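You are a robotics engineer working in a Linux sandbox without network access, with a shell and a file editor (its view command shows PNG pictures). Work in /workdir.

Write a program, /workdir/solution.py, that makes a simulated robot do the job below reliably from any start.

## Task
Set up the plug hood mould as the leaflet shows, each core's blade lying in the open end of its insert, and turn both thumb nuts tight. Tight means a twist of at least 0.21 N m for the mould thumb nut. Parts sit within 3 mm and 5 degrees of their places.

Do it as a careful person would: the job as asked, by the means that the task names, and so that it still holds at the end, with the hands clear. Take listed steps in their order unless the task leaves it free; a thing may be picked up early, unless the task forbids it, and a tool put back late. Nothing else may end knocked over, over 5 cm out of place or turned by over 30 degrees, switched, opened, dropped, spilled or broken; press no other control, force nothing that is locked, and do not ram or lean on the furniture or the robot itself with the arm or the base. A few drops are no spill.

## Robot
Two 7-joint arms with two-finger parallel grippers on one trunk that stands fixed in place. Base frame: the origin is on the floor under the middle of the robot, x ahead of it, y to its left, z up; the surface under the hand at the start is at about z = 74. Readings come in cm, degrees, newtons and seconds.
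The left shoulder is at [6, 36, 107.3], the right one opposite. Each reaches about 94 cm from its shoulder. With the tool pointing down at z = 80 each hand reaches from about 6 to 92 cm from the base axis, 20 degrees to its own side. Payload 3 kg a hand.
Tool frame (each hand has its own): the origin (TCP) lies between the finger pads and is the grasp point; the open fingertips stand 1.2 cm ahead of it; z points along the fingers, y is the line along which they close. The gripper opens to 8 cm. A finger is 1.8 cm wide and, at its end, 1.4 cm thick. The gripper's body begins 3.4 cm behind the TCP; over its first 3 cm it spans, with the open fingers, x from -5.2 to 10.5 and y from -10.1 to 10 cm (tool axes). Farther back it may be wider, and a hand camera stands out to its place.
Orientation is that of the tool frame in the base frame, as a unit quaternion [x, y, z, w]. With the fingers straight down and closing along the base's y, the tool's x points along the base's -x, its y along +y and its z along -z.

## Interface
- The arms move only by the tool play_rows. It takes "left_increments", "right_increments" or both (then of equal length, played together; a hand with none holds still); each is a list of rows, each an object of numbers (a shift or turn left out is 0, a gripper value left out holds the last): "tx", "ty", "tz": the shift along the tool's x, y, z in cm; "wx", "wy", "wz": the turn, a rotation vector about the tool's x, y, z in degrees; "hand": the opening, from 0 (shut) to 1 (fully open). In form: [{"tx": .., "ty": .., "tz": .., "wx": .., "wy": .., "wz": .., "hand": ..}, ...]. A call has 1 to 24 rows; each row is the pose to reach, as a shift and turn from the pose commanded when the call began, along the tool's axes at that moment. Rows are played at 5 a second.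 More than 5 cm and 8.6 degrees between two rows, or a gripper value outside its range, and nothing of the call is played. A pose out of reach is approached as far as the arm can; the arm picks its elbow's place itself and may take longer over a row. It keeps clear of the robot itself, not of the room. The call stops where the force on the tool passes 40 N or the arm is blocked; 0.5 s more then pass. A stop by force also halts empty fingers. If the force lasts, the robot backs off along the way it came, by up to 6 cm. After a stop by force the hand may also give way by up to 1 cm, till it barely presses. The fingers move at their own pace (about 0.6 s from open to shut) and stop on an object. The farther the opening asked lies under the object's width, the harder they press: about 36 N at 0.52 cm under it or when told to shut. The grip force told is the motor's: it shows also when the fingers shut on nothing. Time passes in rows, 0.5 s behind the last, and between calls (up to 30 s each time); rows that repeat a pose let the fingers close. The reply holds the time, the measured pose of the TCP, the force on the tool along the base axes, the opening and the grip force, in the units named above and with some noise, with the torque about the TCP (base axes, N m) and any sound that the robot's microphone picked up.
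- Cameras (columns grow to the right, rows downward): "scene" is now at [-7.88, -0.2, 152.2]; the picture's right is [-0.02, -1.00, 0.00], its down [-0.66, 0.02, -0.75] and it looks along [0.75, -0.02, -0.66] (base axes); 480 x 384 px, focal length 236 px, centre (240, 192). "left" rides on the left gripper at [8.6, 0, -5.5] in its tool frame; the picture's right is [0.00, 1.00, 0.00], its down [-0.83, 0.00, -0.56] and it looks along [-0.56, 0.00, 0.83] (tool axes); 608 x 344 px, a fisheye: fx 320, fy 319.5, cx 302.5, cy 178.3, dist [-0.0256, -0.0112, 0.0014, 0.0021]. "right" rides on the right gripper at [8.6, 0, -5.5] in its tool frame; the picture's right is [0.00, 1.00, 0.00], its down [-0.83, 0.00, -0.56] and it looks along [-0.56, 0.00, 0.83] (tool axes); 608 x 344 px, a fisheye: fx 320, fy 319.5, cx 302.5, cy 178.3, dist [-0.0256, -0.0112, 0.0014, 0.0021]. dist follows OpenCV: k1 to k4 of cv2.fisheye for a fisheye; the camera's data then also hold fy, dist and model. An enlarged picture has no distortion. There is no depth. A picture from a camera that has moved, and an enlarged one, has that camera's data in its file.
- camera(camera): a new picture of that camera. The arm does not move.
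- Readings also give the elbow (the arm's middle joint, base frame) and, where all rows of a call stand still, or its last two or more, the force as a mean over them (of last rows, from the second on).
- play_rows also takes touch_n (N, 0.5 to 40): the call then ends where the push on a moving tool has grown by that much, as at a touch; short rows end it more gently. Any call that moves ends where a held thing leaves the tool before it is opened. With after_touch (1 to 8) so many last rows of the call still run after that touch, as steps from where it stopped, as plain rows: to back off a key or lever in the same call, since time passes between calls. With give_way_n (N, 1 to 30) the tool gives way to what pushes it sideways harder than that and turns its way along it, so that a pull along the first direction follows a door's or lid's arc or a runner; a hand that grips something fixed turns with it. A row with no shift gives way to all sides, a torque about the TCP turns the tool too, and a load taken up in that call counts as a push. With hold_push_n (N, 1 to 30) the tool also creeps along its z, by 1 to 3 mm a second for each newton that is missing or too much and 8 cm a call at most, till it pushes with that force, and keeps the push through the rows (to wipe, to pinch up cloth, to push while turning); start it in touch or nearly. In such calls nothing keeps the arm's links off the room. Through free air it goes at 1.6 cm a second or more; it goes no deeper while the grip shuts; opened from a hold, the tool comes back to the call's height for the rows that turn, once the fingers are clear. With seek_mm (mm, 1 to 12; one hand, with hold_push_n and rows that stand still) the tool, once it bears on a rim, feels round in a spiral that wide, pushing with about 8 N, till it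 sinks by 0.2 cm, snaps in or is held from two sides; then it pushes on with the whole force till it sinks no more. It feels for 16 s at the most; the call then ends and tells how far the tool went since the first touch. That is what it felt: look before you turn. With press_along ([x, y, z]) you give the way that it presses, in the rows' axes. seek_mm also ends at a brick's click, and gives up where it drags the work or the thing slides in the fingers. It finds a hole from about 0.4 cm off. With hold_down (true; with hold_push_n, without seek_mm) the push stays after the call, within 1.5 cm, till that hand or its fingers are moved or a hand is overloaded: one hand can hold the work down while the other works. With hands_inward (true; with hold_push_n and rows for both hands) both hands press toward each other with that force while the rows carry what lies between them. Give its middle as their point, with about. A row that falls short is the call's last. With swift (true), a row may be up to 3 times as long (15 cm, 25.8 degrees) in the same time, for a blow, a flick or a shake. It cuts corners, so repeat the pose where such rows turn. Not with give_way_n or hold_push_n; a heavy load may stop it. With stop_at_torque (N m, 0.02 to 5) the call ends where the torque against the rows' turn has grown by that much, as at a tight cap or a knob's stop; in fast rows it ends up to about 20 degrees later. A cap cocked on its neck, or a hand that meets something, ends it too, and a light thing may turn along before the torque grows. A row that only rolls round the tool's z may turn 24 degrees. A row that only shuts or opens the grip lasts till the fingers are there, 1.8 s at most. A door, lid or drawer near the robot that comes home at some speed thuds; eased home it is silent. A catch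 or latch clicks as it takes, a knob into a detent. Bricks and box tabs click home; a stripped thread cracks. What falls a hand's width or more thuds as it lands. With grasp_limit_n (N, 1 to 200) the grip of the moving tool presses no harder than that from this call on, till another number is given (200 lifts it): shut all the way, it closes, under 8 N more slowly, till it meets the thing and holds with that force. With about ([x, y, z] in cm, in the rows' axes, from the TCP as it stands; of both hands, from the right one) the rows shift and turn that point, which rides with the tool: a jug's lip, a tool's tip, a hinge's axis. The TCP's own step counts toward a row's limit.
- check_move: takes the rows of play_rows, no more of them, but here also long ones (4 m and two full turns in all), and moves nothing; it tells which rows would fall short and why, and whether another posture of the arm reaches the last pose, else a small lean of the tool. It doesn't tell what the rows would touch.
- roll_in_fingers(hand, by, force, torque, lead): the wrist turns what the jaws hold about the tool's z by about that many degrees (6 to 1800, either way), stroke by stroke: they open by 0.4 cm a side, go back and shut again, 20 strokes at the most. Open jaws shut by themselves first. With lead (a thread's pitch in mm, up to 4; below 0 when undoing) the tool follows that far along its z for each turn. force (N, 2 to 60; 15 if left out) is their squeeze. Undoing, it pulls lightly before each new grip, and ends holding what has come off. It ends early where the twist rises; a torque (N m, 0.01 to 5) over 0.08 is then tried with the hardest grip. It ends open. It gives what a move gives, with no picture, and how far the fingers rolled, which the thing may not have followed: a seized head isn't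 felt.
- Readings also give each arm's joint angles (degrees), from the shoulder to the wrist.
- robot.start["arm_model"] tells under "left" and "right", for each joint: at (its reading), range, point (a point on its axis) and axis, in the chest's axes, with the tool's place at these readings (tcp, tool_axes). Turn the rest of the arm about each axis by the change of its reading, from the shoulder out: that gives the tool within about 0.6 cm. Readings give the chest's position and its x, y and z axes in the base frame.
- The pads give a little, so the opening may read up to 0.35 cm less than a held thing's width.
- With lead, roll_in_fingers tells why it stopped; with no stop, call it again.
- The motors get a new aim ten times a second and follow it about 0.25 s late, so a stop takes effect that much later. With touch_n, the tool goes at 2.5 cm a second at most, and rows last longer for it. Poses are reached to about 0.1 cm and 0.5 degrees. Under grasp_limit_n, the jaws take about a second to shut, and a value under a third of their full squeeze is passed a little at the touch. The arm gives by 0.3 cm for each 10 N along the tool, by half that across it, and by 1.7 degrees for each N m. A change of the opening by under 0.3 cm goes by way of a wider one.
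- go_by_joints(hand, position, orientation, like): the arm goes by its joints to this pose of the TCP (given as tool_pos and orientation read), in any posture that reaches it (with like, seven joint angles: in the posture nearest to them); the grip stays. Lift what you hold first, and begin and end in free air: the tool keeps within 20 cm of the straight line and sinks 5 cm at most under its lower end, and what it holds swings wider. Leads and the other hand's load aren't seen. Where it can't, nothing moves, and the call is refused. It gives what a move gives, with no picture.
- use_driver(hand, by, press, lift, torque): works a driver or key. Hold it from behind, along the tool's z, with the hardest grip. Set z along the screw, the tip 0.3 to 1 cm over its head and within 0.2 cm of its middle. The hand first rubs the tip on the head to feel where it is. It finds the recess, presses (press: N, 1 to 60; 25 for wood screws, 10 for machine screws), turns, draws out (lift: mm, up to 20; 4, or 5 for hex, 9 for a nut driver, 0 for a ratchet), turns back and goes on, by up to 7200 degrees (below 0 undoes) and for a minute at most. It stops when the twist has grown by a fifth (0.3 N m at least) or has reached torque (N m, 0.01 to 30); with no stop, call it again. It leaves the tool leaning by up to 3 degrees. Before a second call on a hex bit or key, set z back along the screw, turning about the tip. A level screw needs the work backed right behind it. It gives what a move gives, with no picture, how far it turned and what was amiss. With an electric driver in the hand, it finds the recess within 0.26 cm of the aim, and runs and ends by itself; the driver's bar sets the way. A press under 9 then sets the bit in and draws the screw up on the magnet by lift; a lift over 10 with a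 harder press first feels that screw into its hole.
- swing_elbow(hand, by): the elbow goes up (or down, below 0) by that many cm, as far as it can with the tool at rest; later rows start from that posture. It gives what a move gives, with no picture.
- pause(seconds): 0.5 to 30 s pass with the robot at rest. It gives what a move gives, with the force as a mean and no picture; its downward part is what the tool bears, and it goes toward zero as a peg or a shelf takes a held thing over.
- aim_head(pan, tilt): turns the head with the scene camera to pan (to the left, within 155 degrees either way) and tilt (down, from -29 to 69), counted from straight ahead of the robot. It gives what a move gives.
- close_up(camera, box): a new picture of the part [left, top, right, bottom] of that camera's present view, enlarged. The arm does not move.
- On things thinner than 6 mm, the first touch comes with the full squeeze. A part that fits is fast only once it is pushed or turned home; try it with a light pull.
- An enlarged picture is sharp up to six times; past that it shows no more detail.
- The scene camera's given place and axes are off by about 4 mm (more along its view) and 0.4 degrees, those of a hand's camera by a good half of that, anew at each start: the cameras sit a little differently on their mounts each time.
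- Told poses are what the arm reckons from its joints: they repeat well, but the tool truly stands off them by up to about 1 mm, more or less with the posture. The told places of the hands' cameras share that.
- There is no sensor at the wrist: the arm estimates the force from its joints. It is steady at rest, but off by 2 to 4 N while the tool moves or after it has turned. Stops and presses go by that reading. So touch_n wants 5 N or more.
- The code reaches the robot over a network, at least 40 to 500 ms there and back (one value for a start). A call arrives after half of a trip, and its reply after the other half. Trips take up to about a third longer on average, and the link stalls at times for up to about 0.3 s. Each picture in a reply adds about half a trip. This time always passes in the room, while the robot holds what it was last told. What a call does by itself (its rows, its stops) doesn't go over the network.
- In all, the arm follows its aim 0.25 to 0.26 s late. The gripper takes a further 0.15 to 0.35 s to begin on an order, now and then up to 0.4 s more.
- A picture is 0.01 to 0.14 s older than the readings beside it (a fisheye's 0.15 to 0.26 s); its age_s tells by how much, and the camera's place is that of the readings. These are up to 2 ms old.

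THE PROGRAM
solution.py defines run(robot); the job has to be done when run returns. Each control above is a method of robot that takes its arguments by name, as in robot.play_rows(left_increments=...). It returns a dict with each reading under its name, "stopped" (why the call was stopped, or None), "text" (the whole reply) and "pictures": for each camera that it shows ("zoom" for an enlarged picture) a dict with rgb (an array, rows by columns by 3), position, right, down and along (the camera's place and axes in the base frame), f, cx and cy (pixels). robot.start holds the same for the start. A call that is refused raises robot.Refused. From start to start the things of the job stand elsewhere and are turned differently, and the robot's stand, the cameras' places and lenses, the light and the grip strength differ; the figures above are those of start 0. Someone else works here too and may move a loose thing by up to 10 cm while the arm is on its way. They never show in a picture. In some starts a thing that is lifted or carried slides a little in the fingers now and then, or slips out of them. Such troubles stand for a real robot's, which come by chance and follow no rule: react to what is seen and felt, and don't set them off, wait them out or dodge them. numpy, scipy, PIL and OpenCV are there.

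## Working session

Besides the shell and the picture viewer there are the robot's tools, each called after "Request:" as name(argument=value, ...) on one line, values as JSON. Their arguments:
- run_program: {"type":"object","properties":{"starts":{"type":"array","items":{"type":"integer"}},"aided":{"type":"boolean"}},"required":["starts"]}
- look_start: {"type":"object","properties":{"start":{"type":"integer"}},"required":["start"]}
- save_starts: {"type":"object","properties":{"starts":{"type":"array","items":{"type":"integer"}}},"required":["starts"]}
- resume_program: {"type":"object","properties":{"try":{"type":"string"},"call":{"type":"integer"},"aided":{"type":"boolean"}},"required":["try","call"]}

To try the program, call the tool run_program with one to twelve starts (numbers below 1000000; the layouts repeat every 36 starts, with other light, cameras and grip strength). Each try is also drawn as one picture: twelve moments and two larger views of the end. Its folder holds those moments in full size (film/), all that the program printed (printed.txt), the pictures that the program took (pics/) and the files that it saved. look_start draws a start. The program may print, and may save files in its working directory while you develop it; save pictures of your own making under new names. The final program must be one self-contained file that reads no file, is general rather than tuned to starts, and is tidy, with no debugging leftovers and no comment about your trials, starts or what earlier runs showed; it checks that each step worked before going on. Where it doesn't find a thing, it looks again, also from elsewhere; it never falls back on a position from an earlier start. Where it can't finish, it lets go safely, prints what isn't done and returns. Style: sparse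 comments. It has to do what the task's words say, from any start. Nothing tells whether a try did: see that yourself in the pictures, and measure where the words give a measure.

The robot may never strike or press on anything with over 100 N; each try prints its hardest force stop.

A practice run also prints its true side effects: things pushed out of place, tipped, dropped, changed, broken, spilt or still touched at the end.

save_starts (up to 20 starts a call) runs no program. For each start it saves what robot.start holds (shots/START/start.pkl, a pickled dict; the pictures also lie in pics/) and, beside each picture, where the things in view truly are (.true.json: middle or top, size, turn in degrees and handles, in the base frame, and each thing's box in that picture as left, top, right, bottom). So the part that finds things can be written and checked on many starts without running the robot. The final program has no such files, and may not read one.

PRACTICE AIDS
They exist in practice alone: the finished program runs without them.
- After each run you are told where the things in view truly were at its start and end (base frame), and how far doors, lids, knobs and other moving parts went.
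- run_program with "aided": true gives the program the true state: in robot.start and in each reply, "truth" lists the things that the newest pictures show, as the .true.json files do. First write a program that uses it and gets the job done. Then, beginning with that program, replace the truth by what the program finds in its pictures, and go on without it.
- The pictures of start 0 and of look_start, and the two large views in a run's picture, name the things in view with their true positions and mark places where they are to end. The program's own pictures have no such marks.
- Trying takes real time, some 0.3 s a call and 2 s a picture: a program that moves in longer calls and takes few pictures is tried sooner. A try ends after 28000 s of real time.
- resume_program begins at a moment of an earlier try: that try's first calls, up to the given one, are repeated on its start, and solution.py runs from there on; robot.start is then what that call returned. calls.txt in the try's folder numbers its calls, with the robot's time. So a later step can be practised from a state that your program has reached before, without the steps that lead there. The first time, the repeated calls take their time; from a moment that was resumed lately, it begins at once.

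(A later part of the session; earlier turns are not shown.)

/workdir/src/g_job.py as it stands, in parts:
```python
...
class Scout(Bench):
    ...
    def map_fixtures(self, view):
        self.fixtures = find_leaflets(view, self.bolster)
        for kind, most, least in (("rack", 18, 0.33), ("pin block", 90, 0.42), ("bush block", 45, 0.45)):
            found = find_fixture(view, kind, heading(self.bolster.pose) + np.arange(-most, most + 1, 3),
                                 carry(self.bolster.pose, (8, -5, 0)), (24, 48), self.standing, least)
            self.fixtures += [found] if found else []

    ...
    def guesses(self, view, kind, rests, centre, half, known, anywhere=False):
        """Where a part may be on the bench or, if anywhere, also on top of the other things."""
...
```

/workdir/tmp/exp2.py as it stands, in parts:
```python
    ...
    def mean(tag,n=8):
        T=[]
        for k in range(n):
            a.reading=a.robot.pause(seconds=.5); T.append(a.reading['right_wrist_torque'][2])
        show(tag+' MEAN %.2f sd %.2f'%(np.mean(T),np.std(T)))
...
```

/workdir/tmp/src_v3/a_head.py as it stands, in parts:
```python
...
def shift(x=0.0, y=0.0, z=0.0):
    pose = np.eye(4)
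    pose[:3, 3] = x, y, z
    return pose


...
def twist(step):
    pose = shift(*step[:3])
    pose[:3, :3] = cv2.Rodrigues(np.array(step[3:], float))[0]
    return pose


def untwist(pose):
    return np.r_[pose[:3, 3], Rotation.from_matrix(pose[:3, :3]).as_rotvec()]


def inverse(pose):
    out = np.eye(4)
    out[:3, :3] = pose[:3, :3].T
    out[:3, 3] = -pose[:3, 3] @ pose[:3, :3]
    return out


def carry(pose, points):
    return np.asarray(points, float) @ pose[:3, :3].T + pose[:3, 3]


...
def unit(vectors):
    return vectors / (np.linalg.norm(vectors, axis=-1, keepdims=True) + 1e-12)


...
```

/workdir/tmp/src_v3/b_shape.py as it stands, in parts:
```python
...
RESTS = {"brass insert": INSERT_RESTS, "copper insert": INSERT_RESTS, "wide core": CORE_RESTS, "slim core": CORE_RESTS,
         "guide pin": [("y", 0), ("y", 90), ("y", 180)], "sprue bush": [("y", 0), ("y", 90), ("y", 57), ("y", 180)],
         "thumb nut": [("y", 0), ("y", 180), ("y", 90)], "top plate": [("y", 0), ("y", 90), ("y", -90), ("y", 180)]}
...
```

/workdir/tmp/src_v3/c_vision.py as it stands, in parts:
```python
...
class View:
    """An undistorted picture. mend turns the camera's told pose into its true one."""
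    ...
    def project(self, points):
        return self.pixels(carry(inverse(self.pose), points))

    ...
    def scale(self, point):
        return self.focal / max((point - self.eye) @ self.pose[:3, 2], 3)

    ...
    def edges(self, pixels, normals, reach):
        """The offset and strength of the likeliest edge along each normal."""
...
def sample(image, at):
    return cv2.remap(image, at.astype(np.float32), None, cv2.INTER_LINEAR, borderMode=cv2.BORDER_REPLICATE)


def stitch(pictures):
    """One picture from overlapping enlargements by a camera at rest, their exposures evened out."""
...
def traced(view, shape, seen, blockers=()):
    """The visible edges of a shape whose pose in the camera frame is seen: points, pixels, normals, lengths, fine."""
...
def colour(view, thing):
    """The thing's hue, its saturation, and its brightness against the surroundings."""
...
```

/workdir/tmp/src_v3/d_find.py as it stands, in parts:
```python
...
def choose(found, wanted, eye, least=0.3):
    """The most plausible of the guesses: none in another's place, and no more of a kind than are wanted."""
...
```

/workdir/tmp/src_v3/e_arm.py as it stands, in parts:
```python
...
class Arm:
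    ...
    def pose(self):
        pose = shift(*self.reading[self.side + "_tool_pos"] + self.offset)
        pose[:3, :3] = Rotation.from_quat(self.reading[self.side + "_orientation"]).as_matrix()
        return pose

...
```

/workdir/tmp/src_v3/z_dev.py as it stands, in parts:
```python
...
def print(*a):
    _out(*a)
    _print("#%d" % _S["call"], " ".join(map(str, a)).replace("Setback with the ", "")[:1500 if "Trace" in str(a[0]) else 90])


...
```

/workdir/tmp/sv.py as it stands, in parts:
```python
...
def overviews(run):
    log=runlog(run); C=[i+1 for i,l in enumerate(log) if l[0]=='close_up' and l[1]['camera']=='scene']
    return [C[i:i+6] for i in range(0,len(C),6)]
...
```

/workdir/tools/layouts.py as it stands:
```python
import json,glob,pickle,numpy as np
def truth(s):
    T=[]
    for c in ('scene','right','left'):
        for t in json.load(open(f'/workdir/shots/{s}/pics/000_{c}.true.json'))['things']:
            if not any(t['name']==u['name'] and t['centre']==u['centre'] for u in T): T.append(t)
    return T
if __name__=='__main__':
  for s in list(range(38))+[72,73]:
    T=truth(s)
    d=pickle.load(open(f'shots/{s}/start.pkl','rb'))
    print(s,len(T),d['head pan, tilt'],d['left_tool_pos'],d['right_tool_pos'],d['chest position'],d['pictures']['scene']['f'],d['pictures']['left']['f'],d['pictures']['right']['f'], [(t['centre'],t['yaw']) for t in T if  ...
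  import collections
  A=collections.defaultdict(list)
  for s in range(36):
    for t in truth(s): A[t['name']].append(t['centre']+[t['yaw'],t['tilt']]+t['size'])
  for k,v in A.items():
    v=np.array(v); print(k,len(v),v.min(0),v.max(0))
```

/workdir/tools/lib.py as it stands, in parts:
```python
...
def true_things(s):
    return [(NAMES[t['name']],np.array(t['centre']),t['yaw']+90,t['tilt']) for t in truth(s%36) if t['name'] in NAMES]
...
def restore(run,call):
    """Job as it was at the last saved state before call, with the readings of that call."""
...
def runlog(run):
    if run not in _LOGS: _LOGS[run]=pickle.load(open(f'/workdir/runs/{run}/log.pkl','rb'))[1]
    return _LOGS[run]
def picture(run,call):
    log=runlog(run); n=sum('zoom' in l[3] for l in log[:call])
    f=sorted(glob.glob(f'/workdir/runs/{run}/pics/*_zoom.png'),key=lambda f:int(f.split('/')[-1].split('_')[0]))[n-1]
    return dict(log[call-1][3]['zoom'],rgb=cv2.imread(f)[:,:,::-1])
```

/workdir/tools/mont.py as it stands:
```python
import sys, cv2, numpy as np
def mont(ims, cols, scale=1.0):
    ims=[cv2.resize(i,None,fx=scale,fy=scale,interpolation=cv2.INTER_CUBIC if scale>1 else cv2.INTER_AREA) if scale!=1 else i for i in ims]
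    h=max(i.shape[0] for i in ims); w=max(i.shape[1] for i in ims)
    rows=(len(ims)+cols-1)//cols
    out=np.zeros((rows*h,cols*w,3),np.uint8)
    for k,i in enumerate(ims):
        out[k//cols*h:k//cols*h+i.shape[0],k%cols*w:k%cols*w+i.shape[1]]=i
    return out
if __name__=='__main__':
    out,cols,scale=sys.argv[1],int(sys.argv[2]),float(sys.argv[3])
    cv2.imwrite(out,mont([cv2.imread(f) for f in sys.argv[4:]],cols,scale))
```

```bash
cd /workdir && cat tmp/sv.py; ls runs/020_start125/*look.jpg | tr '\n' ' '; grep -n "look \[top plate" runs/020_start125/trace.txt | grep -o "v[0-9_]*look.jpg"; sed -n 276,283p runs/020_start122/trace.txt | cut -c1-200; ls runs/004_start0/pics runs/002_start0/pics | tr '\n' ' '
```

```text
exec(open('tools/lib.py').read())
def overviews(run):
    log=runlog(run); C=[i+1 for i,l in enumerate(log) if l[0]=='close_up' and l[1]['camera']=='scene']
    return [C[i:i+6] for i in range(0,len(C),6)]
if __name__=='__main__':
  for run in sorted(glob.glob('runs/018_*')):
    run=run[5:]; s=int(run.split('start')[1]); j=restore(run,30); j.loose=[]
    view=View(stitch([picture(run,c) for c in overviews(run)[0]]),j.head_mend); t0=time.time()
    j.map_fixtures(view); print(s,[(f.kind[:4],round(heading(f.pose)),round(f.score,2)) for f in j.fixtures[2:]],'%.1f'%(time.time()-t0))
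    T=[c for k,c,_,_ in true_things(s)]
    G=choose(j.guesses(view,'guide pin',RESTS['guide pin'][:2],carry(j.bolster.pose,(-2,0,0)),(36,42),j.standing),{'guide pin':9},view.eye)
    for g in G:
        d=min((np.linalg.norm(g.middle-c) if k!='top plate' else np.linalg.norm((g.middle-c)*(1,.2,1))*.6,k) for k,c,_,_ in true_things(s))
        if d[0]<2.5 and d[1]!='guide pin': continue
        e=[support(view,Thing(g.kind,g.pose@shift(z=z)),j.standing)[0] for z in (-3,3)]
        if d[0]<1.2 or g.score>.42: print('   ','TRUE ' if d[0]<1.2 else 'false',g.middle[:2].round(),'t%.0f s%.2f'%(g.tilt,g.score),np.round(e,2),np.round(colour(view,g),2))
runs/020_start125/v031_002_look.jpg runs/020_start125/v047_006_look.jpg runs/020_start125/v063_010_look.jpg runs/020_start125/v078_014_look.jpg runs/020_start125/v096_018_look.jpg runs/020_start125/v111_022_look.jpg runs/020_start125/v126_026_look.jpg runs/020_start125/v141_030_look.jpg runs/020_start125/v156_034_look.jpg runs/020_start125/v178_040_look.jpg runs/020_start125/v194_044_look.jpg runs/020_start125/v211_048_look.jpg runs/020_start125/v226_052_look.jpg runs/020_start125/v283_056_look.jpg runs/020_start125/v285_057_look.jpg runs/020_start125/v287_058_look.jpg runs/020_start125/v303_060_look.jpg runs/020_start125/v305_061_look.jpg v194_044_look.jpg
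   .213 play r n3  t405 [64.26, -10.9, 82.82] F [0.0, -0.8, -3.9] w 4.39 33.6 q [15, 34, 9, 108, -8, 38, -62] 
   .214 play r n20 {'touch_n': 7} t409 [64.23, -10.99, 80.48] F [0.2, 1.1, -3.1] w 4.39 33.8 q [16, 37, 7, 107, -7, 36, -63] 
   .215 play r n13 {'touch_n': 7} t412 [64.18, -10.92, 79.56] F [0.6, 0.0, -2.6] w 4.39 34.1 q [17, 38, 7, 107, -7, 35, -62] stopped in row 12 (right hand): the force on the tool changed by as much as
   .216 play r n6 {'touch_n': 7} t414 [64.18, -10.92, 79.56] F [-0.6, -0.9, -2.5] w 4.39 33.8 q [17, 38, 7, 108, -7, 34, -62] stopped in row 4 (right hand): the force on the tool changed by as much as
#216 short [-0.03  0.03  0.44] [0. 0.] 
   .217 play r n1  t415 [64.19, -10.92, 79.56] F [0.4, -0.6, 0.2] w 5.58 0.1 q [16, 38, 7, 108, -7, 34, -62] 
   .218 play r n9  t418 [64.21, -10.91, 85.55] F [1.2, -1.5, -1.6] w 5.58 0.1 q [15, 31, 8, 109, -6, 40, -63] 
#219 seat top plate[ 64.3  -10.93  78.25] h0 t0 s0.50 e16.4 {0.00 0.07 -0.35 h0 T2} [ 0.05 -0.    0.03] [top plate[ 64.24 -10.88  78.63] h-0 t2 s0.91 e39.2 {-0.06 0.12 0.03 h-0 T2}; top plate[ 64.28 -
runs/002_start0/pics: 000_left.json 000_left.png 000_right.json 000_right.png 000_scene.json 000_scene.png  runs/004_start0/pics: 000_left.json 000_left.png 000_right.json 000_right.png 000_scene.json 000_scene.png 003_scene.json 003_scene.png 004_zoom.json 004_zoom.png 005_zoom.json 005_zoom.png 006_zoom.json 006_zoom.png 007_zoom.json 007_zoom.png 008_zoom.json 008_zoom.png 009_zoom.json 009_zoom.png 
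```

```bash
cd /workdir && python3 tools/mont.py tmp/a.png 3 0.85 runs/020_start125/v194_044_look.jpg runs/020_start122/v219_049_seat.jpg runs/020_start122/v231_051_look.jpg; python3 tools/mont.py tmp/b.png 3 1.2 runs/004_start0/pics/00[4-9]_zoom.png
```

```text
(no output)
```

View /workdir/tmp/a.png

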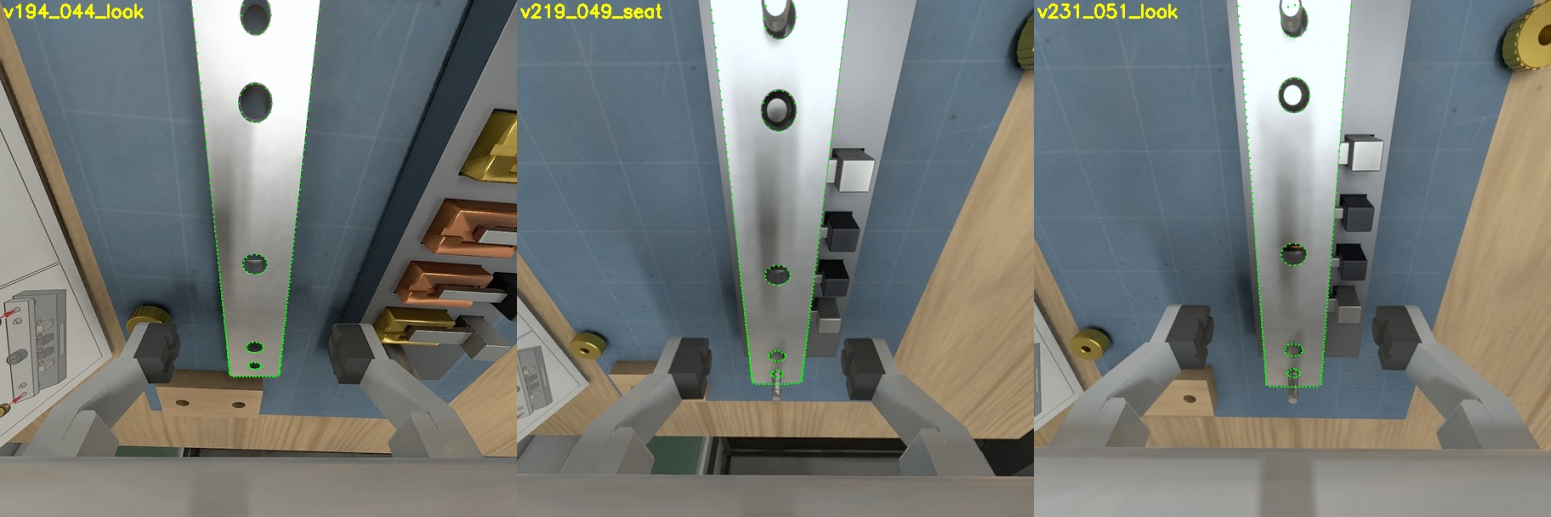

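View /workdir/tmp/b.png

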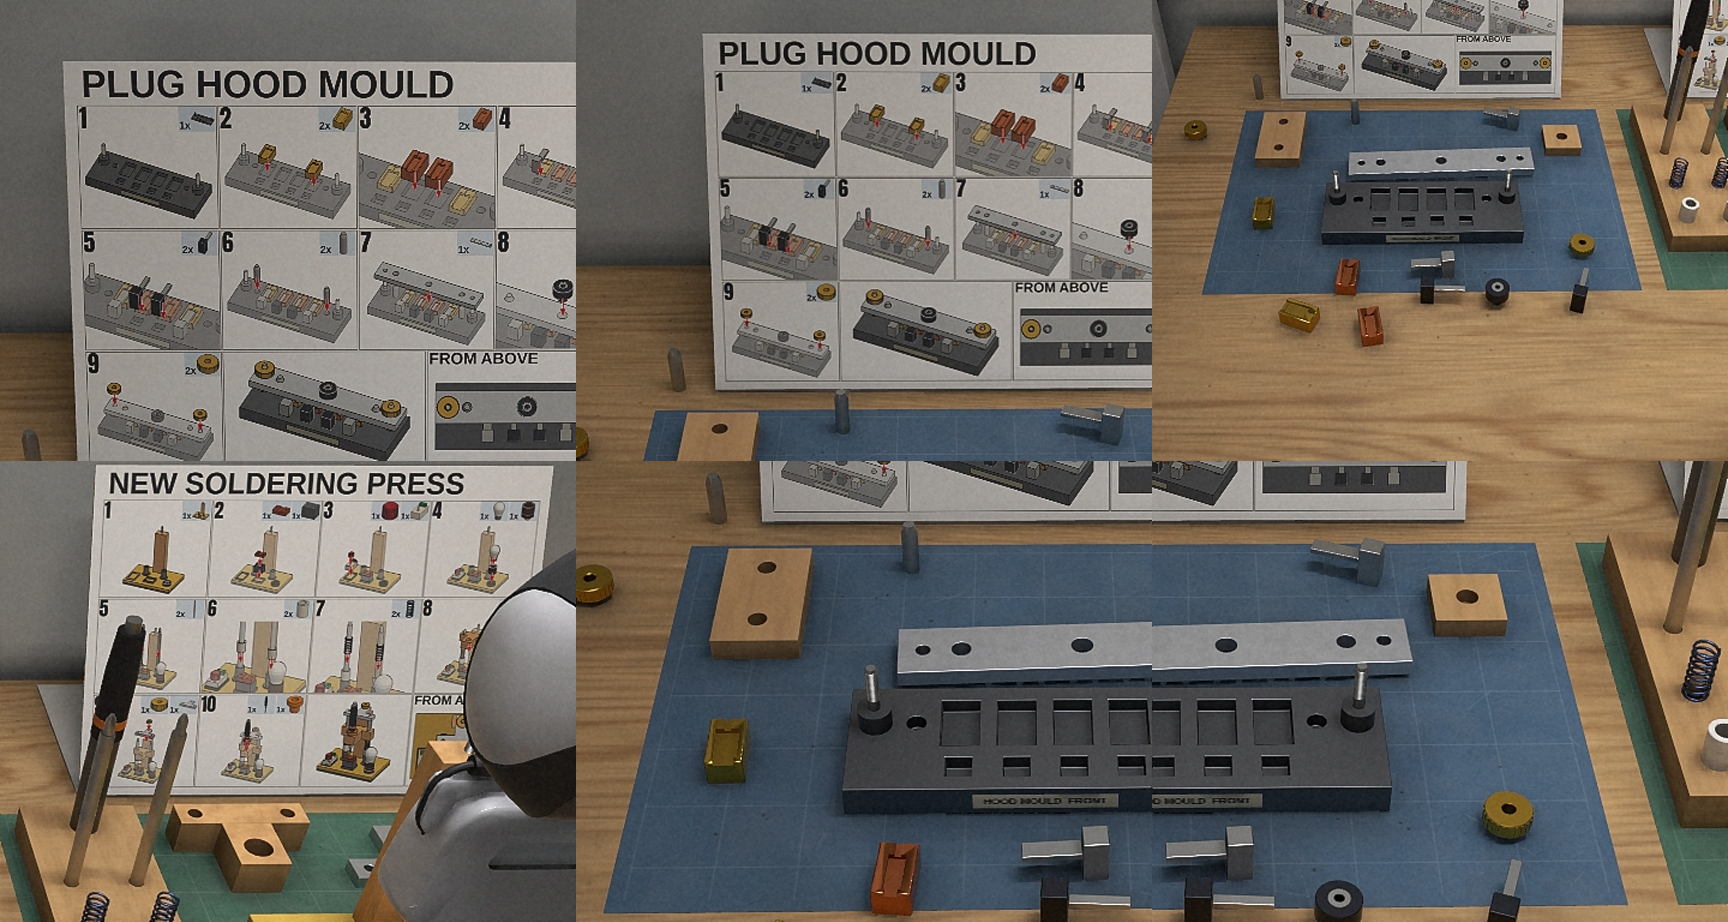

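```bash
cd /workdir && cat > tmp/p.py <<'P'
exec(open('tmp/sv.py').read().split("if __name__")[0])
ims=[]
for run in ('020_start125','020_start123','019_start63','019_start69','020_start116','019_start45'):
    j=restore(run,30); view=View(stitch([picture(run,c) for c in overviews(run)[0]]),j.head_mend)
    p=[t for t in j.loose if t.kind=='top plate'][0]; u=view.project(p.middle).astype(int)
    im=(255*(np.clip(view.rgb[u[1]-50:u[1]+50,u[0]-170:u[0]+170,::-1],0,255)/255)**.6).astype(np.uint8); im=cv2.resize(im,None,fx=2.5,fy=2.5,interpolation=cv2.INTER_CUBIC)
    cv2.putText(im,run+' '+str([t['yaw'] for t in truth(int(run[9:])%36) if 'top plate' in t['name']]),(5,20),0,.6,(0,255,255),2); ims.append(im)
cv2.imwrite('tmp/a.png',np.vstack([np.hstack(ims[i:i+2]) for i in (0,2,4)]))
P
python3 tmp/p.py; python3 - <<'P'
exec(open('/workdir/tools/lib.py').read())
for s in (15,17): print([t for t in truth(s) if 'top plate' in t['name']])
P
```

```text
[{'name': 'mould top plate', 'centre': [75.0, -1.0, 74.8], 'size': [25.0, 4.4, 1.6], 'yaw': -90.0, 'tilt': 0, 'foot_top_z': [74.0, 75.6], 'box': [223, 172, 277, 181]}]
[{'name': 'mould top plate', 'centre': [74.9, 1.1, 74.8], 'size': [25.0, 4.4, 1.6], 'yaw': 94.0, 'tilt': 0, 'foot_top_z': [74.0, 75.6], 'box': [218, 173, 260, 181]}]
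```

View /workdir/tmp/a.png

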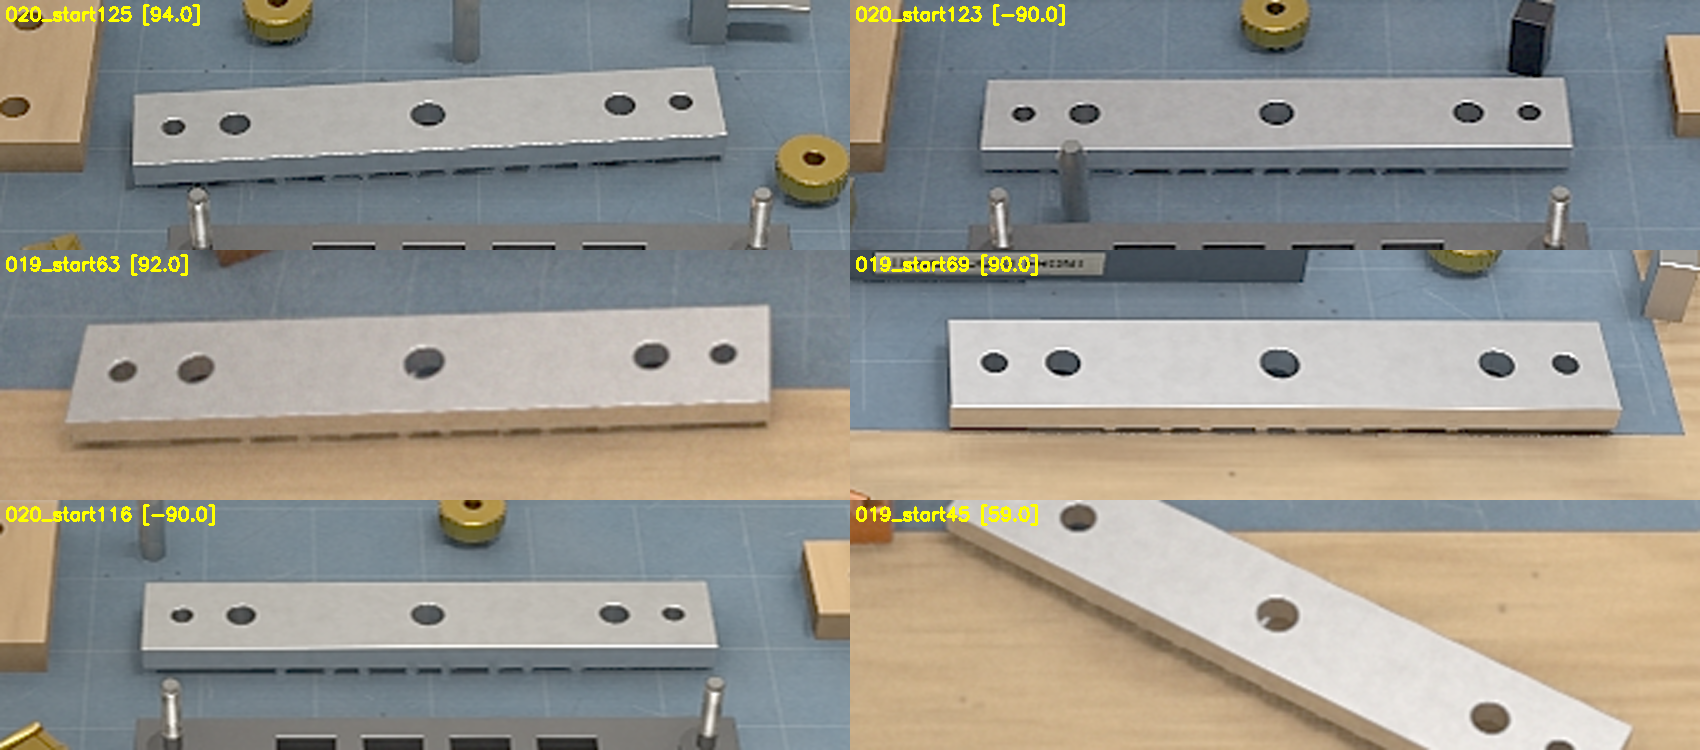

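```bash
cd /workdir && cat > tmp/p.py <<'P'
exec(open('tmp/sv.py').read().split("if __name__")[0])
R=[]
runs=sorted(glob.glob('runs/01[89]_*')+glob.glob('runs/020_*'))
for run in runs[int(sys.argv[1])::2]:
    run=run[5:]; s=int(run.split('start')[1]); j=restore(run,30); other=[t for t in j.loose if t.kind!='guide pin']; j.loose=[]
    view=View(stitch([picture(run,c) for c in overviews(run)[0]]),j.head_mend); j.map_fixtures(view)
    known=j.standing+other
    G=choose(j.guesses(view,'guide pin',RESTS['guide pin'],carry(j.bolster.pose,(-2,0,0)),(36,42),known,True),{'guide pin':9},view.eye)
    T=[c for k,c,_,_ in true_things(s) if k=='guide pin']
    for g in G:
        ok=min(np.linalg.norm(np.cross(g.middle-c,unit(c-view.eye))) for c in T)<1
        u=view.project(g.middle).astype(int); im=cv2.getRectSubPix(view.rgb,(64,64),(float(u[0]),float(u[1])))
        # per-side support
        pts,pix,nor,le,_=traced(view,g.shape,inverse(view.pose)@g.pose,known)
        slack=max(.9,.06*view.scale(g.middle)); off,st=view.edges(pix,nor,1.5*slack); sh=st**2/(st**2+.04)*np.exp(-.5*(off/slack)**2)
        ax=unit(view.project(carry(g.pose,(0,0,4)))-view.project(carry(g.pose,(0,0,0)))); rel=pix-view.project(g.middle); side=np.sign(rel@(ax[::-1]*(1,-1))); lon=np.abs(nor@ax)<.5
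        F=[sh[m].mean() if m.any() else -1 for m in (lon&(side>0),lon&(side<0),~lon&(rel@ax>0),~lon&(rel@ax<0))]
        R.append(dict(run=run,ok=ok,g=(g.middle,g.tilt,g.score,g.evidence,g.low[2]-j.level),F=F,col=colour(view,g),im=im,n=len(pts)))
pickle.dump(R,open('tmp/pins%s.pkl'%sys.argv[1],'wb'))
P
export OMP_NUM_THREADS=1; python3 tmp/p.py 0 & python3 tmp/p.py 1; wait; cat > tmp/q.py <<'P'
import pickle,numpy as np,cv2
np.set_printoptions(precision=2,suppress=True)
R=sum((pickle.load(open('tmp/pins%d.pkl'%i,'rb')) for i in (0,1)),[])
T=sorted([r for r in R if r['ok']],key=lambda r:r['g'][2]*r['g'][3]); F=sorted([r for r in R if not r['ok']],key=lambda r:-r['g'][2]*r['g'][3])
print(len(T),len(F),len({r['run'] for r in R}))
ims=[]
for r in T[:12]+F[:24]:
    g=r['g']; print('T' if r['ok'] else 'f',r['run'][9:],g[0][:2].round(),'t%.0f s%.2f e%.1f z%.1f'%g[1:],np.array(r['F']),np.array(r['col']))
    ims.append(cv2.resize((255*(np.clip(r['im'][:,:,::-1],0,255)/255)**.6).astype(np.uint8),(128,128),interpolation=cv2.INTER_CUBIC))
cv2.imwrite('tmp/a.png',np.vstack([np.hstack(ims[i:i+12]) for i in (0,12,24)]))
print('true colours',np.percentile([r['col'] for r in T],[0,5,50,95,100],axis=0))
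P
python3 tmp/q.py
```

```text
63 225 32
T 59 [ 70. -11.] t0 s0.41 e2.3 z-0.0 [ 0.82  0.66  0.92 -1.  ] [166.38   0.11   0.5 ]
T 123 [70.  7.] t0 s0.48 e2.3 z-0.0 [ 0.74  0.63  0.92 -1.  ] [206.1    0.14   0.53]
T 67 [79. 28.] t0 s0.46 e2.8 z-0.0 [0.87 0.73 0.73 0.73] [33.87  0.4   0.62]
T 25 [67. 20.] t90 s0.56 e2.4 z-0.0 [ 0.95  0.62 -1.    0.63] [43.54  0.22  1.1 ]
T 119 [70.  2.] t0 s0.51 e2.6 z-0.0 [ 0.7   0.67  0.88 -1.  ] [195.37   0.1    0.54]
T 29 [77. 23.] t90 s0.49 e3.9 z-0.0 [0.66 0.93 0.74 0.66] [170.29   0.05   0.57]
T 13 [81. -6.] t0 s0.57 e3.6 z-0.0 [0.86 0.84 0.71 0.88] [211.55   0.13   0.65]
T 113 [50.  3.] t0 s0.55 e3.8 z-0.0 [0.83 0.87 0.9  0.63] [32.08  0.45  0.94]
T 3 [75.  5.] t0 s0.59 e3.6 z-0.0 [0.84 0.79 0.91 0.6 ] [208.05   0.26   0.56]
T 37 [71.  3.] t0 s0.56 e3.8 z-0.0 [0.76 0.73 0.82 0.85] [206.59   0.19   0.53]
T 49 [81. -6.] t0 s0.60 e3.7 z-0.0 [0.86 0.86 0.66 0.89] [207.02   0.08   0.66]
T 120 [ 86. -13.] t0 s0.56 e4.0 z-0.0 [0.86 0.88 0.72 0.89] [193.7    0.06   0.52]
f 112 [ 87. -43.] t90 s0.56 e4.3 z0.0 [ 0.89  0.92 -1.    0.39] [33.24  0.31  0.84]
f 28 [ 93. -32.] t90 s0.57 e3.9 z-0.0 [ 0.72  0.84 -1.    0.64] [33.    0.09  1.35]
f 49 [83.  8.] t90 s0.47 e4.5 z1.8 [0.95 0.9  0.22 0.44] [34.36  0.11  0.87]
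f 67 [73. 21.] t90 s0.46 e4.6 z1.8 [0.89 0.87 0.78 0.24] [33.19  0.49  0.83]
f 36 [ 93. -43.] t90 s0.48 e4.2 z-0.0 [0.91 0.78 0.45 0.26] [32.3   0.13  1.62]
f 25 [68. 22.] t90 s0.46 e4.5 z1.8 [0.91 0.89 0.78 0.13] [33.02  0.49  0.81]
f 112 [68.  8.] t90 s0.46 e4.3 z2.4 [0.93 0.81 0.49 0.7 ] [205.9    0.19   0.91]
f 118 [74. 22.] t90 s0.50 e3.9 z-0.0 [0.84 0.72 0.7  0.18] [31.12  0.53  1.06]
f 61 [ 83. -42.] t90 s0.49 e4.0 z3.0 [0.76 0.86 0.58 0.72] [34.38  0.46  1.13]
f 61 [68. 21.] t90 s0.44 e4.4 z1.8 [0.91 0.86 0.89 0.23] [34.09  0.51  0.84]
f 123 [ 83. -41.] t90 s0.48 e3.9 z2.9 [0.81 0.79 0.85 0.55] [31.45  0.46  1.2 ]
f 6 [74. 17.] t90 s0.44 e4.3 z-0.0 [0.83 0.78 0.81 0.05] [30.47  0.49  0.93]
f 127 [74. 17.] t90 s0.44 e4.3 z-0.0 [0.85 0.82 0.8  0.16] [29.06  0.52  0.94]
f 13 [74. 17.] t90 s0.44 e4.3 z-0.0 [0.84 0.81 0.8  0.08] [28.5   0.48  0.94]
f 6 [ 86. -30.] t90 s0.42 e4.2 z-0.0 [0.9  0.87 0.21 0.65] [32.79  0.47  1.05]
f 29 [ 93. -43.] t90 s0.42 e4.2 z0.0 [0.86 0.82 0.48 0.32] [62.28  0.03  1.71]
f 13 [73.  8.] t90 s0.48 e3.7 z1.8 [0.96 0.32 0.08 0.97] [30.58  0.48  1.82]
f 113 [74. 17.] t90 s0.42 e4.2 z-0.0 [0.86 0.78 0.82 0.16] [29.45  0.5   0.94]
f 59 [83. 20.] t90 s0.39 e4.3 z1.8 [0.92 0.86 0.17 0.27] [34.36  0.19  0.87]
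f 113 [73.  8.] t90 s0.46 e3.7 z1.8 [0.95 0.32 0.11 0.98] [30.97  0.47  1.84]
f 13 [83.  8.] t90 s0.39 e4.3 z1.8 [0.93 0.88 0.19 0.3 ] [29.03  0.08  0.85]
f 28 [ 80. -10.] t90 s0.47 e3.5 z1.6 [0.34 0.94 0.14 0.9 ] [32.58  0.48  1.87]
f 3 [ 91. -43.] t90 s0.53 e3.2 z-0.0 [0.67 0.95 0.58 0.85] [33.51  0.41  1.15]
f 6 [73.  8.] t90 s0.46 e3.6 z1.8 [0.95 0.31 0.06 0.98] [31.44  0.48  1.81]
true colours [[ 23.96   0.01   0.5 ]
 [ 28.77   0.02   0.53]
 [ 43.54   0.19   0.66]
 [211.28   0.46   1.04]
 [298.29   0.49   1.1 ]]
```

View /workdir/tmp/a.png

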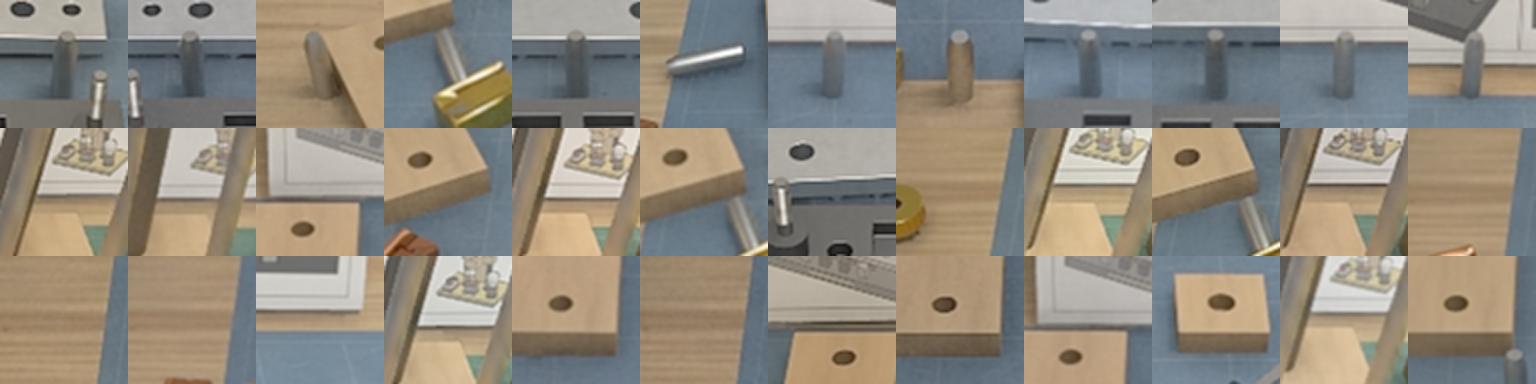

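```bash
cd /workdir && cat > tmp/p.py <<'P'
exec(open('tmp/sv.py').read().split("if __name__")[0])
def shading(view,pin):
    across=unit(np.cross(pin.pose[:3,2],pin.middle-view.eye))
    points=pin.middle+np.linspace(-.33,.33,7)[:,None,None]*across+np.linspace(-1.2,1.2,9)[:,None]*pin.pose[:3,2]
    return np.ptp(np.median(sample(view.tone,view.project(points)).mean(2),axis=1))
R=[]
runs=sorted(glob.glob('runs/01[689]_*')+glob.glob('runs/020_*'))
for run in runs[int(sys.argv[1])::2]:
    run=run[5:]; s=int(run.split('start')[1]); log=runlog(run)
    for n,ov in enumerate(overviews(run)):
        T=[t for c in ov for t in log[c-1][2].get('truth',[]) if t['name']=='guide pin']
        if n and not any(t['tilt']>45 for t in T) or n>3 and s!=61 or len(ov)<6: continue
        if not n and int(run[:3])<20 and s%36 not in (25,29,28,3): continue
        j=restore(run,max(30,ov[0])); other=[t for t in j.loose if t.kind!='guide pin']; j.loose=[]
        view=View(stitch([picture(run,c) for c in ov]),j.head_mend); j.map_fixtures(view)
        known=j.standing+other
        G=choose(j.guesses(view,'guide pin',RESTS['guide pin'],carry(j.bolster.pose,(-2,0,0)),(36,42),known,True),{'guide pin':9},view.eye)
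        for g in G:
            ok=min(np.linalg.norm(np.cross(g.middle-t['centre'],unit(t['centre']-view.eye))) for t in T)<1
            R.append(dict(run=run+'#%d'%ov[0],ok=ok,g=(g.middle,g.tilt,g.score,g.evidence,g.low[2]-j.level),sh=shading(view,g)))
pickle.dump(R,open('tmp/pins%s.pkl'%sys.argv[1],'wb'))
P
export OMP_NUM_THREADS=1; python3 tmp/p.py 0 & python3 tmp/p.py 1; wait; cat > tmp/q.py <<'P'
import pickle,numpy as np,cv2
np.set_printoptions(precision=2,suppress=True)
R=sum((pickle.load(open('tmp/pins%d.pkl'%i,'rb')) for i in (0,1)),[])
ly=lambda r:45<r['g'][1]<135
def show(L):
  for r in L: g=r['g']; print('T' if r['ok'] else 'f',r['run'][9:],g[0][:2].round(),'t%.0f s%.2f e%.1f z%.1f'%g[1:],'sh %.2f'%r['sh'])
show([r for r in R if r['ok'] and ly(r)])
F=[r for r in R if not r['ok'] and ly(r)]; print(len(F),np.percentile([r['sh'] for r in F],[25,50,75,90]))
show(sorted([r for r in F if r['sh']>1],key=lambda r:-r['g'][2]*r['g'][3])[:8])
print('standing false'); show(sorted([r for r in R if not r['ok'] and not ly(r)],key=lambda r:-r['g'][2]*r['g'][3])[:8])
print(np.percentile([r['sh'] for r in R if r['ok'] and not ly(r)],[0,10,50,90]))
P
python3 tmp/q.py
```

```text
T 25#143 [67. 20.] t90 s0.50 e2.9 z-0.0 sh 3.71
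T 3#235 [70.  7.] t90 s0.45 e1.7 z2.4 sh 1.53
T 61#232 [67. 19.] t90 s0.43 e2.0 z-0.0 sh 2.01
T 61#254 [67. 20.] t90 s0.47 e2.7 z0.0 sh 3.36
T 25#4 [67. 20.] t90 s0.56 e2.4 z-0.0 sh 3.67
T 25#183 [67. 20.] t90 s0.48 e2.9 z-0.0 sh 3.50
T 25#235 [67. 20.] t90 s0.36 e1.8 z-0.0 sh 1.85
T 29#4 [77. 23.] t90 s0.49 e3.9 z-0.0 sh 7.38
T 29#176 [77. 23.] t90 s0.49 e3.7 z-0.0 sh 7.38
T 29#182 [77. 23.] t90 s0.48 e3.8 z-0.0 sh 7.81
T 29#204 [77. 23.] t90 s0.49 e3.7 z-0.0 sh 7.72
177 [0.1  0.21 1.06 2.14]
f 28#4 [ 93. -32.] t90 s0.57 e3.9 z-0.0 sh 3.94
f 112#4 [68.  8.] t90 s0.46 e4.3 z2.4 sh 1.88
f 61#4 [ 83. -42.] t90 s0.49 e4.0 z3.0 sh 1.93
f 123#4 [ 83. -41.] t90 s0.48 e3.9 z2.9 sh 2.41
f 61#254 [ 83. -42.] t90 s0.50 e3.8 z3.0 sh 2.08
f 61#209 [ 83. -42.] t90 s0.50 e3.8 z3.0 sh 2.03
f 61#232 [ 83. -42.] t90 s0.50 e3.8 z3.0 sh 2.12
f 61#197 [ 83. -42.] t90 s0.48 e3.9 z3.0 sh 1.79
standing false
f 122#4 [89. 10.] t0 s0.38 e2.9 z-0.0 sh 0.68
f 61#4 [62.  2.] t0 s0.48 e2.3 z2.4 sh 0.08
f 110#4 [89. 10.] t0 s0.39 e2.7 z-0.0 sh 0.46
f 25#46 [62.  3.] t0 s0.49 e2.1 z2.4 sh 0.24
f 116#4 [94. 15.] t0 s0.42 e2.3 z-0.0 sh 0.48
f 25#4 [62.  3.] t0 s0.48 e2.0 z2.4 sh 0.23
f 125#4 [62. -1.] t0 s0.47 e2.1 z2.4 sh 0.24
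f 119#4 [63.  2.] t0 s0.43 e2.3 z2.4 sh 0.03
[0.14 0.21 0.42 1.02]
```

```bash
cd /workdir && cat > tmp/p.py <<'P'
exec(open('tools/lib.py').read())
def P(r,s):
    p=shift(*r[s+'_tool_pos']); p[:3,:3]=Rotation.from_quat(r[s+'_orientation']).as_matrix(); return p
run=sys.argv[1]; start,log=pickle.load(open(f'runs/{run}/log.pkl','rb'))
cmd={s:P(start,s) for s in ('left','right')}
for i,(n,k,r,_) in enumerate(log[:int(sys.argv[2])]):
    if n!='play_rows': 
        if n!='close_up': print(i+1,n)
        continue
    s='left' if 'left_increments' in k else 'right'; row=k[s+'_increments'][-1]
    end=cmd[s]@twist(np.r_[[row.get(a,0) for a in('tx','ty','tz')],np.radians([row.get(a,0) for a in('wx','wy','wz')])])
    m=P(r,s); mv=end[:3,3]-cmd[s][:3,3]
    if r['stopped']:
        d=unit(mv); end=cmd[s].copy(); end[:3,3]+=d*((m[:3,3]-end[:3,3])@d)
    cmd[s]=end
    print(i+1,s[0],'T' if 'touch_n' in k else ' ',mv.round(1),'e',m[:3,3]-end[:3,3],np.degrees(untwist(m@inverse(end))[3:]),'STOP' if r['stopped'] else '')
P
python3 tmp/p.py 020_start123 135 | tail -75
```

```text
44 l   [-0. -0.  6.] e [-0.01 -0.08  0.02] [-0.2   0.12  0.05] 
46 l   [ 4.6 24.4 -0.9] e [ 0.03 -0.04  0.04] [-0.04  0.11 -0.19] 
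48 l   [-0.   0.  -0.9] e [ 0.01 -0.09  0.05] [ 0.17  0.09 -0.09] 
50 l   [-0.  0.  0.] e [0.03 0.   0.04] [ 0.04 -0.02 -0.06] 
51 l T [-0.  -0.1 -3. ] e [0.02 0.   0.05] [-0.09 -0.13 -0.03] 
52 l T [ 0.  0. -3.] e [-0.    0.   -0.03] [-0.21 -0.24  0.01] 
53 l   [ 0.  -0.   0.1] e [-0.03 -0.04 -0.02] [ 0.15  0.08 -0.08] 
54 l   [0. 0. 0.] e [-0.03 -0.07 -0.03] [ 0.03 -0.03  0.04] 
55 l   [0. 0. 3.] e [ 0.   -0.04 -0.06] [ 0.03 -0.03  0.04] 
56 l   [-26.  -17.   -1.5] e [-0.06  0.01 -0.02] [0.02 0.19 0.09] 
58 l   [ 0.  -0.1 -0.7] e [ 0.01 -0.03 -0.  ] [0.1  0.07 0.14] 
59 l T [-0.1  0.  -0.9] e [0.   0.01 0.  ] [0.1  0.07 0.14] STOP
60 l   [0. 0. 0.] e [-0.01  0.02  0.  ] [0.1  0.07 0.14] 
61 l   [-0.  0.  6.] e [-0.02  0.02 -0.02] [0.1  0.07 0.14] 
62 l   [ 0.1 -0.1  0.6] e [ 0.02  0.01 -0.03] [0.05 0.17 0.08] 
64 l   [-0.1 -0.  -0. ] e [-0.01  0.02 -0.02] [0.02 0.3  0.05] 
65 l T [ 0. -0. -3.] e [-0.04  0.02  0.03] [-0.11  0.36  0.01] 
66 l T [ 0.  0. -3.] e [-0.02  0.01 -0.  ] [-0.21  0.    0.1 ] 
67 l   [-0.  0.  0.] e [ 0.01  0.01 -0.05] [-0.25  0.14  0.07] 
68 l   [0. 0. 0.] e [ 0.01 -0.   -0.04] [-0.25  0.13  0.23] 
69 l   [-0. -0.  3.] e [-0.01  0.06  0.02] [-0.25  0.13  0.23] 
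70 l   [21.4  3.3  0.5] e [ 0.02 -0.04 -0.03] [-0.14  0.24 -0.24] 
72 l   [ 0.   0.2 -0.7] e [ 0.01 -0.01 -0.  ] [-0.38 -0.13 -0.16] 
73 l T [ 0.  -0.  -1.5] e [ 0.02 -0.07  0.06] [-0.12 -0.   -0.13] 
74 l   [0. 0. 0.] e [-0.01 -0.07 -0.02] [-0.12 -0.   -0.13] 
75 l   [ 0. -0.  6.] e [-0.01 -0.04 -0.  ] [-0.12 -0.   -0.13] 
77 l   [-8.  12.7 -1.4] e [ 0.04 -0.08 -0.04] [-0.19  0.24 -0.18] 
79 l   [-0.   0.1 -0. ] e [ 0.03 -0.01 -0.07] [-0.2  -0.08 -0.21] 
80 l T [ 0.  -0.1 -3. ] e [-0.02 -0.01 -0.04] [-0.27  0.17 -0.24] 
81 l T [ 0.1  0.  -3. ] e [-0.07  0.03 -0.04] [-0.27  0.   -0.11] 
82 l   [ 0.  -0.1 -0. ] e [ 0.02 -0.04 -0.01] [-0.28 -0.16 -0.13] 
83 l   [0. 0. 0.] e [ 0.03 -0.02 -0.01] [-0.26  0.17 -0.13] 
84 l   [-0. -0.  3.] e [ 0.02  0.04 -0.01] [-0.26  0.17 -0.13] 
85 l   [  7.9 -19.9   0.5] e [-0.02 -0.05 -0.09] [-0.1   0.01  0.03] 
87 l   [ 0.1  0.2 -0.6] e [ 0.02  0.01 -0.02] [-0.18  0.16  0.1 ] 
88 l T [-0.  -0.1 -1.6] e [-0.02 -0.06  0.14] [-0.03  0.23  0.24] 
89 l   [0. 0. 0.] e [-0.02 -0.06  0.14] [-0.03  0.24  0.08] 
90 l   [-0. -0.  6.] e [-0.01  0.02 -0.02] [-0.03  0.23  0.24] 
92 l   [-0.2 25.7 -1.2] e [ 0.03  0.01 -0.05] [-0.09  0.14 -0.13] 
94 l   [-0.1  0.  -0. ] e [ 0.01 -0.   -0.03] [-0.15  0.05 -0.29] 
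95 l T [ 0.  0. -3.] e [-0.02  0.   -0.06] [-0.2  -0.04  0.02] 
96 l T [ 0. -0. -3.] e [-0.01 -0.05 -0.11] [-0.19 -0.04 -0.14] 
97 l   [-0.  0.  0.] e [ 0.01  0.   -0.02] [-0.09 -0.1  -0.3 ] 
98 l   [0. 0. 0.] e [ 0.    0.   -0.03] [-0.18 -0.03 -0.3 ] 
99 l   [ 0. -0.  3.] e [ 0.01  0.01 -0.01] [-0.09 -0.1  -0.3 ] 
100 l   [  0.3 -22.2   0.5] e [ 0.04 -0.02 -0.04] [0.06 0.06 0.1 ] 
102 l   [-0.1  0.1 -0.6] e [-0.03  0.02  0.01] [0.09 0.35 0.02] 
103 l T [ 0.1 -0.  -1.6] e [-0.04 -0.04  0.25] [0.04 0.22 0.1 ] 
104 l   [0. 0. 0.] e [-0.05 -0.04  0.26] [0.04 0.22 0.1 ] 
105 l   [-0.  0.  6.] e [ 0.02 -0.02 -0.  ] [0.04 0.22 0.1 ] 
107 l   [-11.4   7.8  -0.9] e [-0.04  0.04 -0.  ] [-0.32  0.17  0.28] 
109 l   [ 0.  -0.1  0. ] e [ 0.03  0.02 -0.05] [-0.06  0.18  0.05] 
110 l T [-0.1  0.  -3. ] e [ 0.08  0.04 -0.04] [ 0.2   0.19 -0.17] 
111 l T [-0.1 -0.  -3. ] e [-0.01 -0.01 -0.  ] [-0.06  0.19  0.11] 
112 l   [ 0.1  0.1 -0. ] e [ 0.06 -0.03  0.01] [-0.01  0.1  -0.02] 
113 l   [0. 0. 0.] e [ 0.06 -0.01  0.01] [-0.01  0.1  -0.02] 
114 l   [-0. -0.  3.] e [-0.02  0.06  0.03] [0.09 0.15 0.14] 
115 l   [  7.4 -15.1   0.5] e [-0.07 -0.03  0.  ] [ 0.09 -0.1   0.03] 
116 swing_elbow
118 l   [-0.   0.  -0.7] e [0.01 0.02 0.01] [ 0.15  0.28 -0.01] 
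119 l T [ 0.  -0.  -1.5] e [ 0.07 -0.04  0.  ] [ 0.15 -0.3  -0.01] STOP
120 l T [-0.1  0.1 -1.2] e [0.01 0.03 0.  ] [ 0.15 -0.3  -0.01] STOP
121 l   [0.  0.  0.4] e [-0.09  0.06 -0.  ] [ 0.15 -0.3  -0.01] 
122 l   [ 0.1 -0.   0.5] e [-0.07  0.09  0.04] [-0.26 -0.38 -0.05] 
124 l   [-0.  -0.1 -0.6] e [-0.04  0.05  0.01] [-0.04 -0.13  0.02] 
125 l T [-0.   0.  -1.5] e [-0.02  0.12  0.  ] [-0.04 -0.71  0.13] STOP
126 l T [-0.1 -0.  -1.2] e [-0.09  0.04  0.  ] [-0.62 -0.13 -0.44] STOP
127 l   [ 0.  -0.   0.4] e [-0.08  0.04 -0.02] [-0.61 -0.25 -0.33] 
128 l   [0.  0.  0.5] e [-0.13  0.1  -0.03] [-0.4  -0.12 -0.15] 
130 l   [ 0.  -0.  -0.6] e [-0.09  0.06  0.03] [-0.47 -0.38 -0.24] 
131 l T [-0.   0.  -1.6] e [-0.05  0.08  0.  ] [-0.47  0.08 -0.12] STOP
132 l T [-0.1  0.  -1.2] e [-0.15  0.02  0.01] [-0.58 -0.38 -0.24] STOP
133 l   [ 0.  -0.   0.4] e [-0.17  0.05 -0.01] [-0.58 -0.38 -0.24] 
134 l   [ 0.2  0.  -0.1] e [-0.23  0.05  0.03] [-0.43 -0.18 -0.32] 
135 l T [ 0.1  0.  -1.5] e [-0.16  0.01 -0.01] [-0.43 -0.18 -0.32] STOP
```

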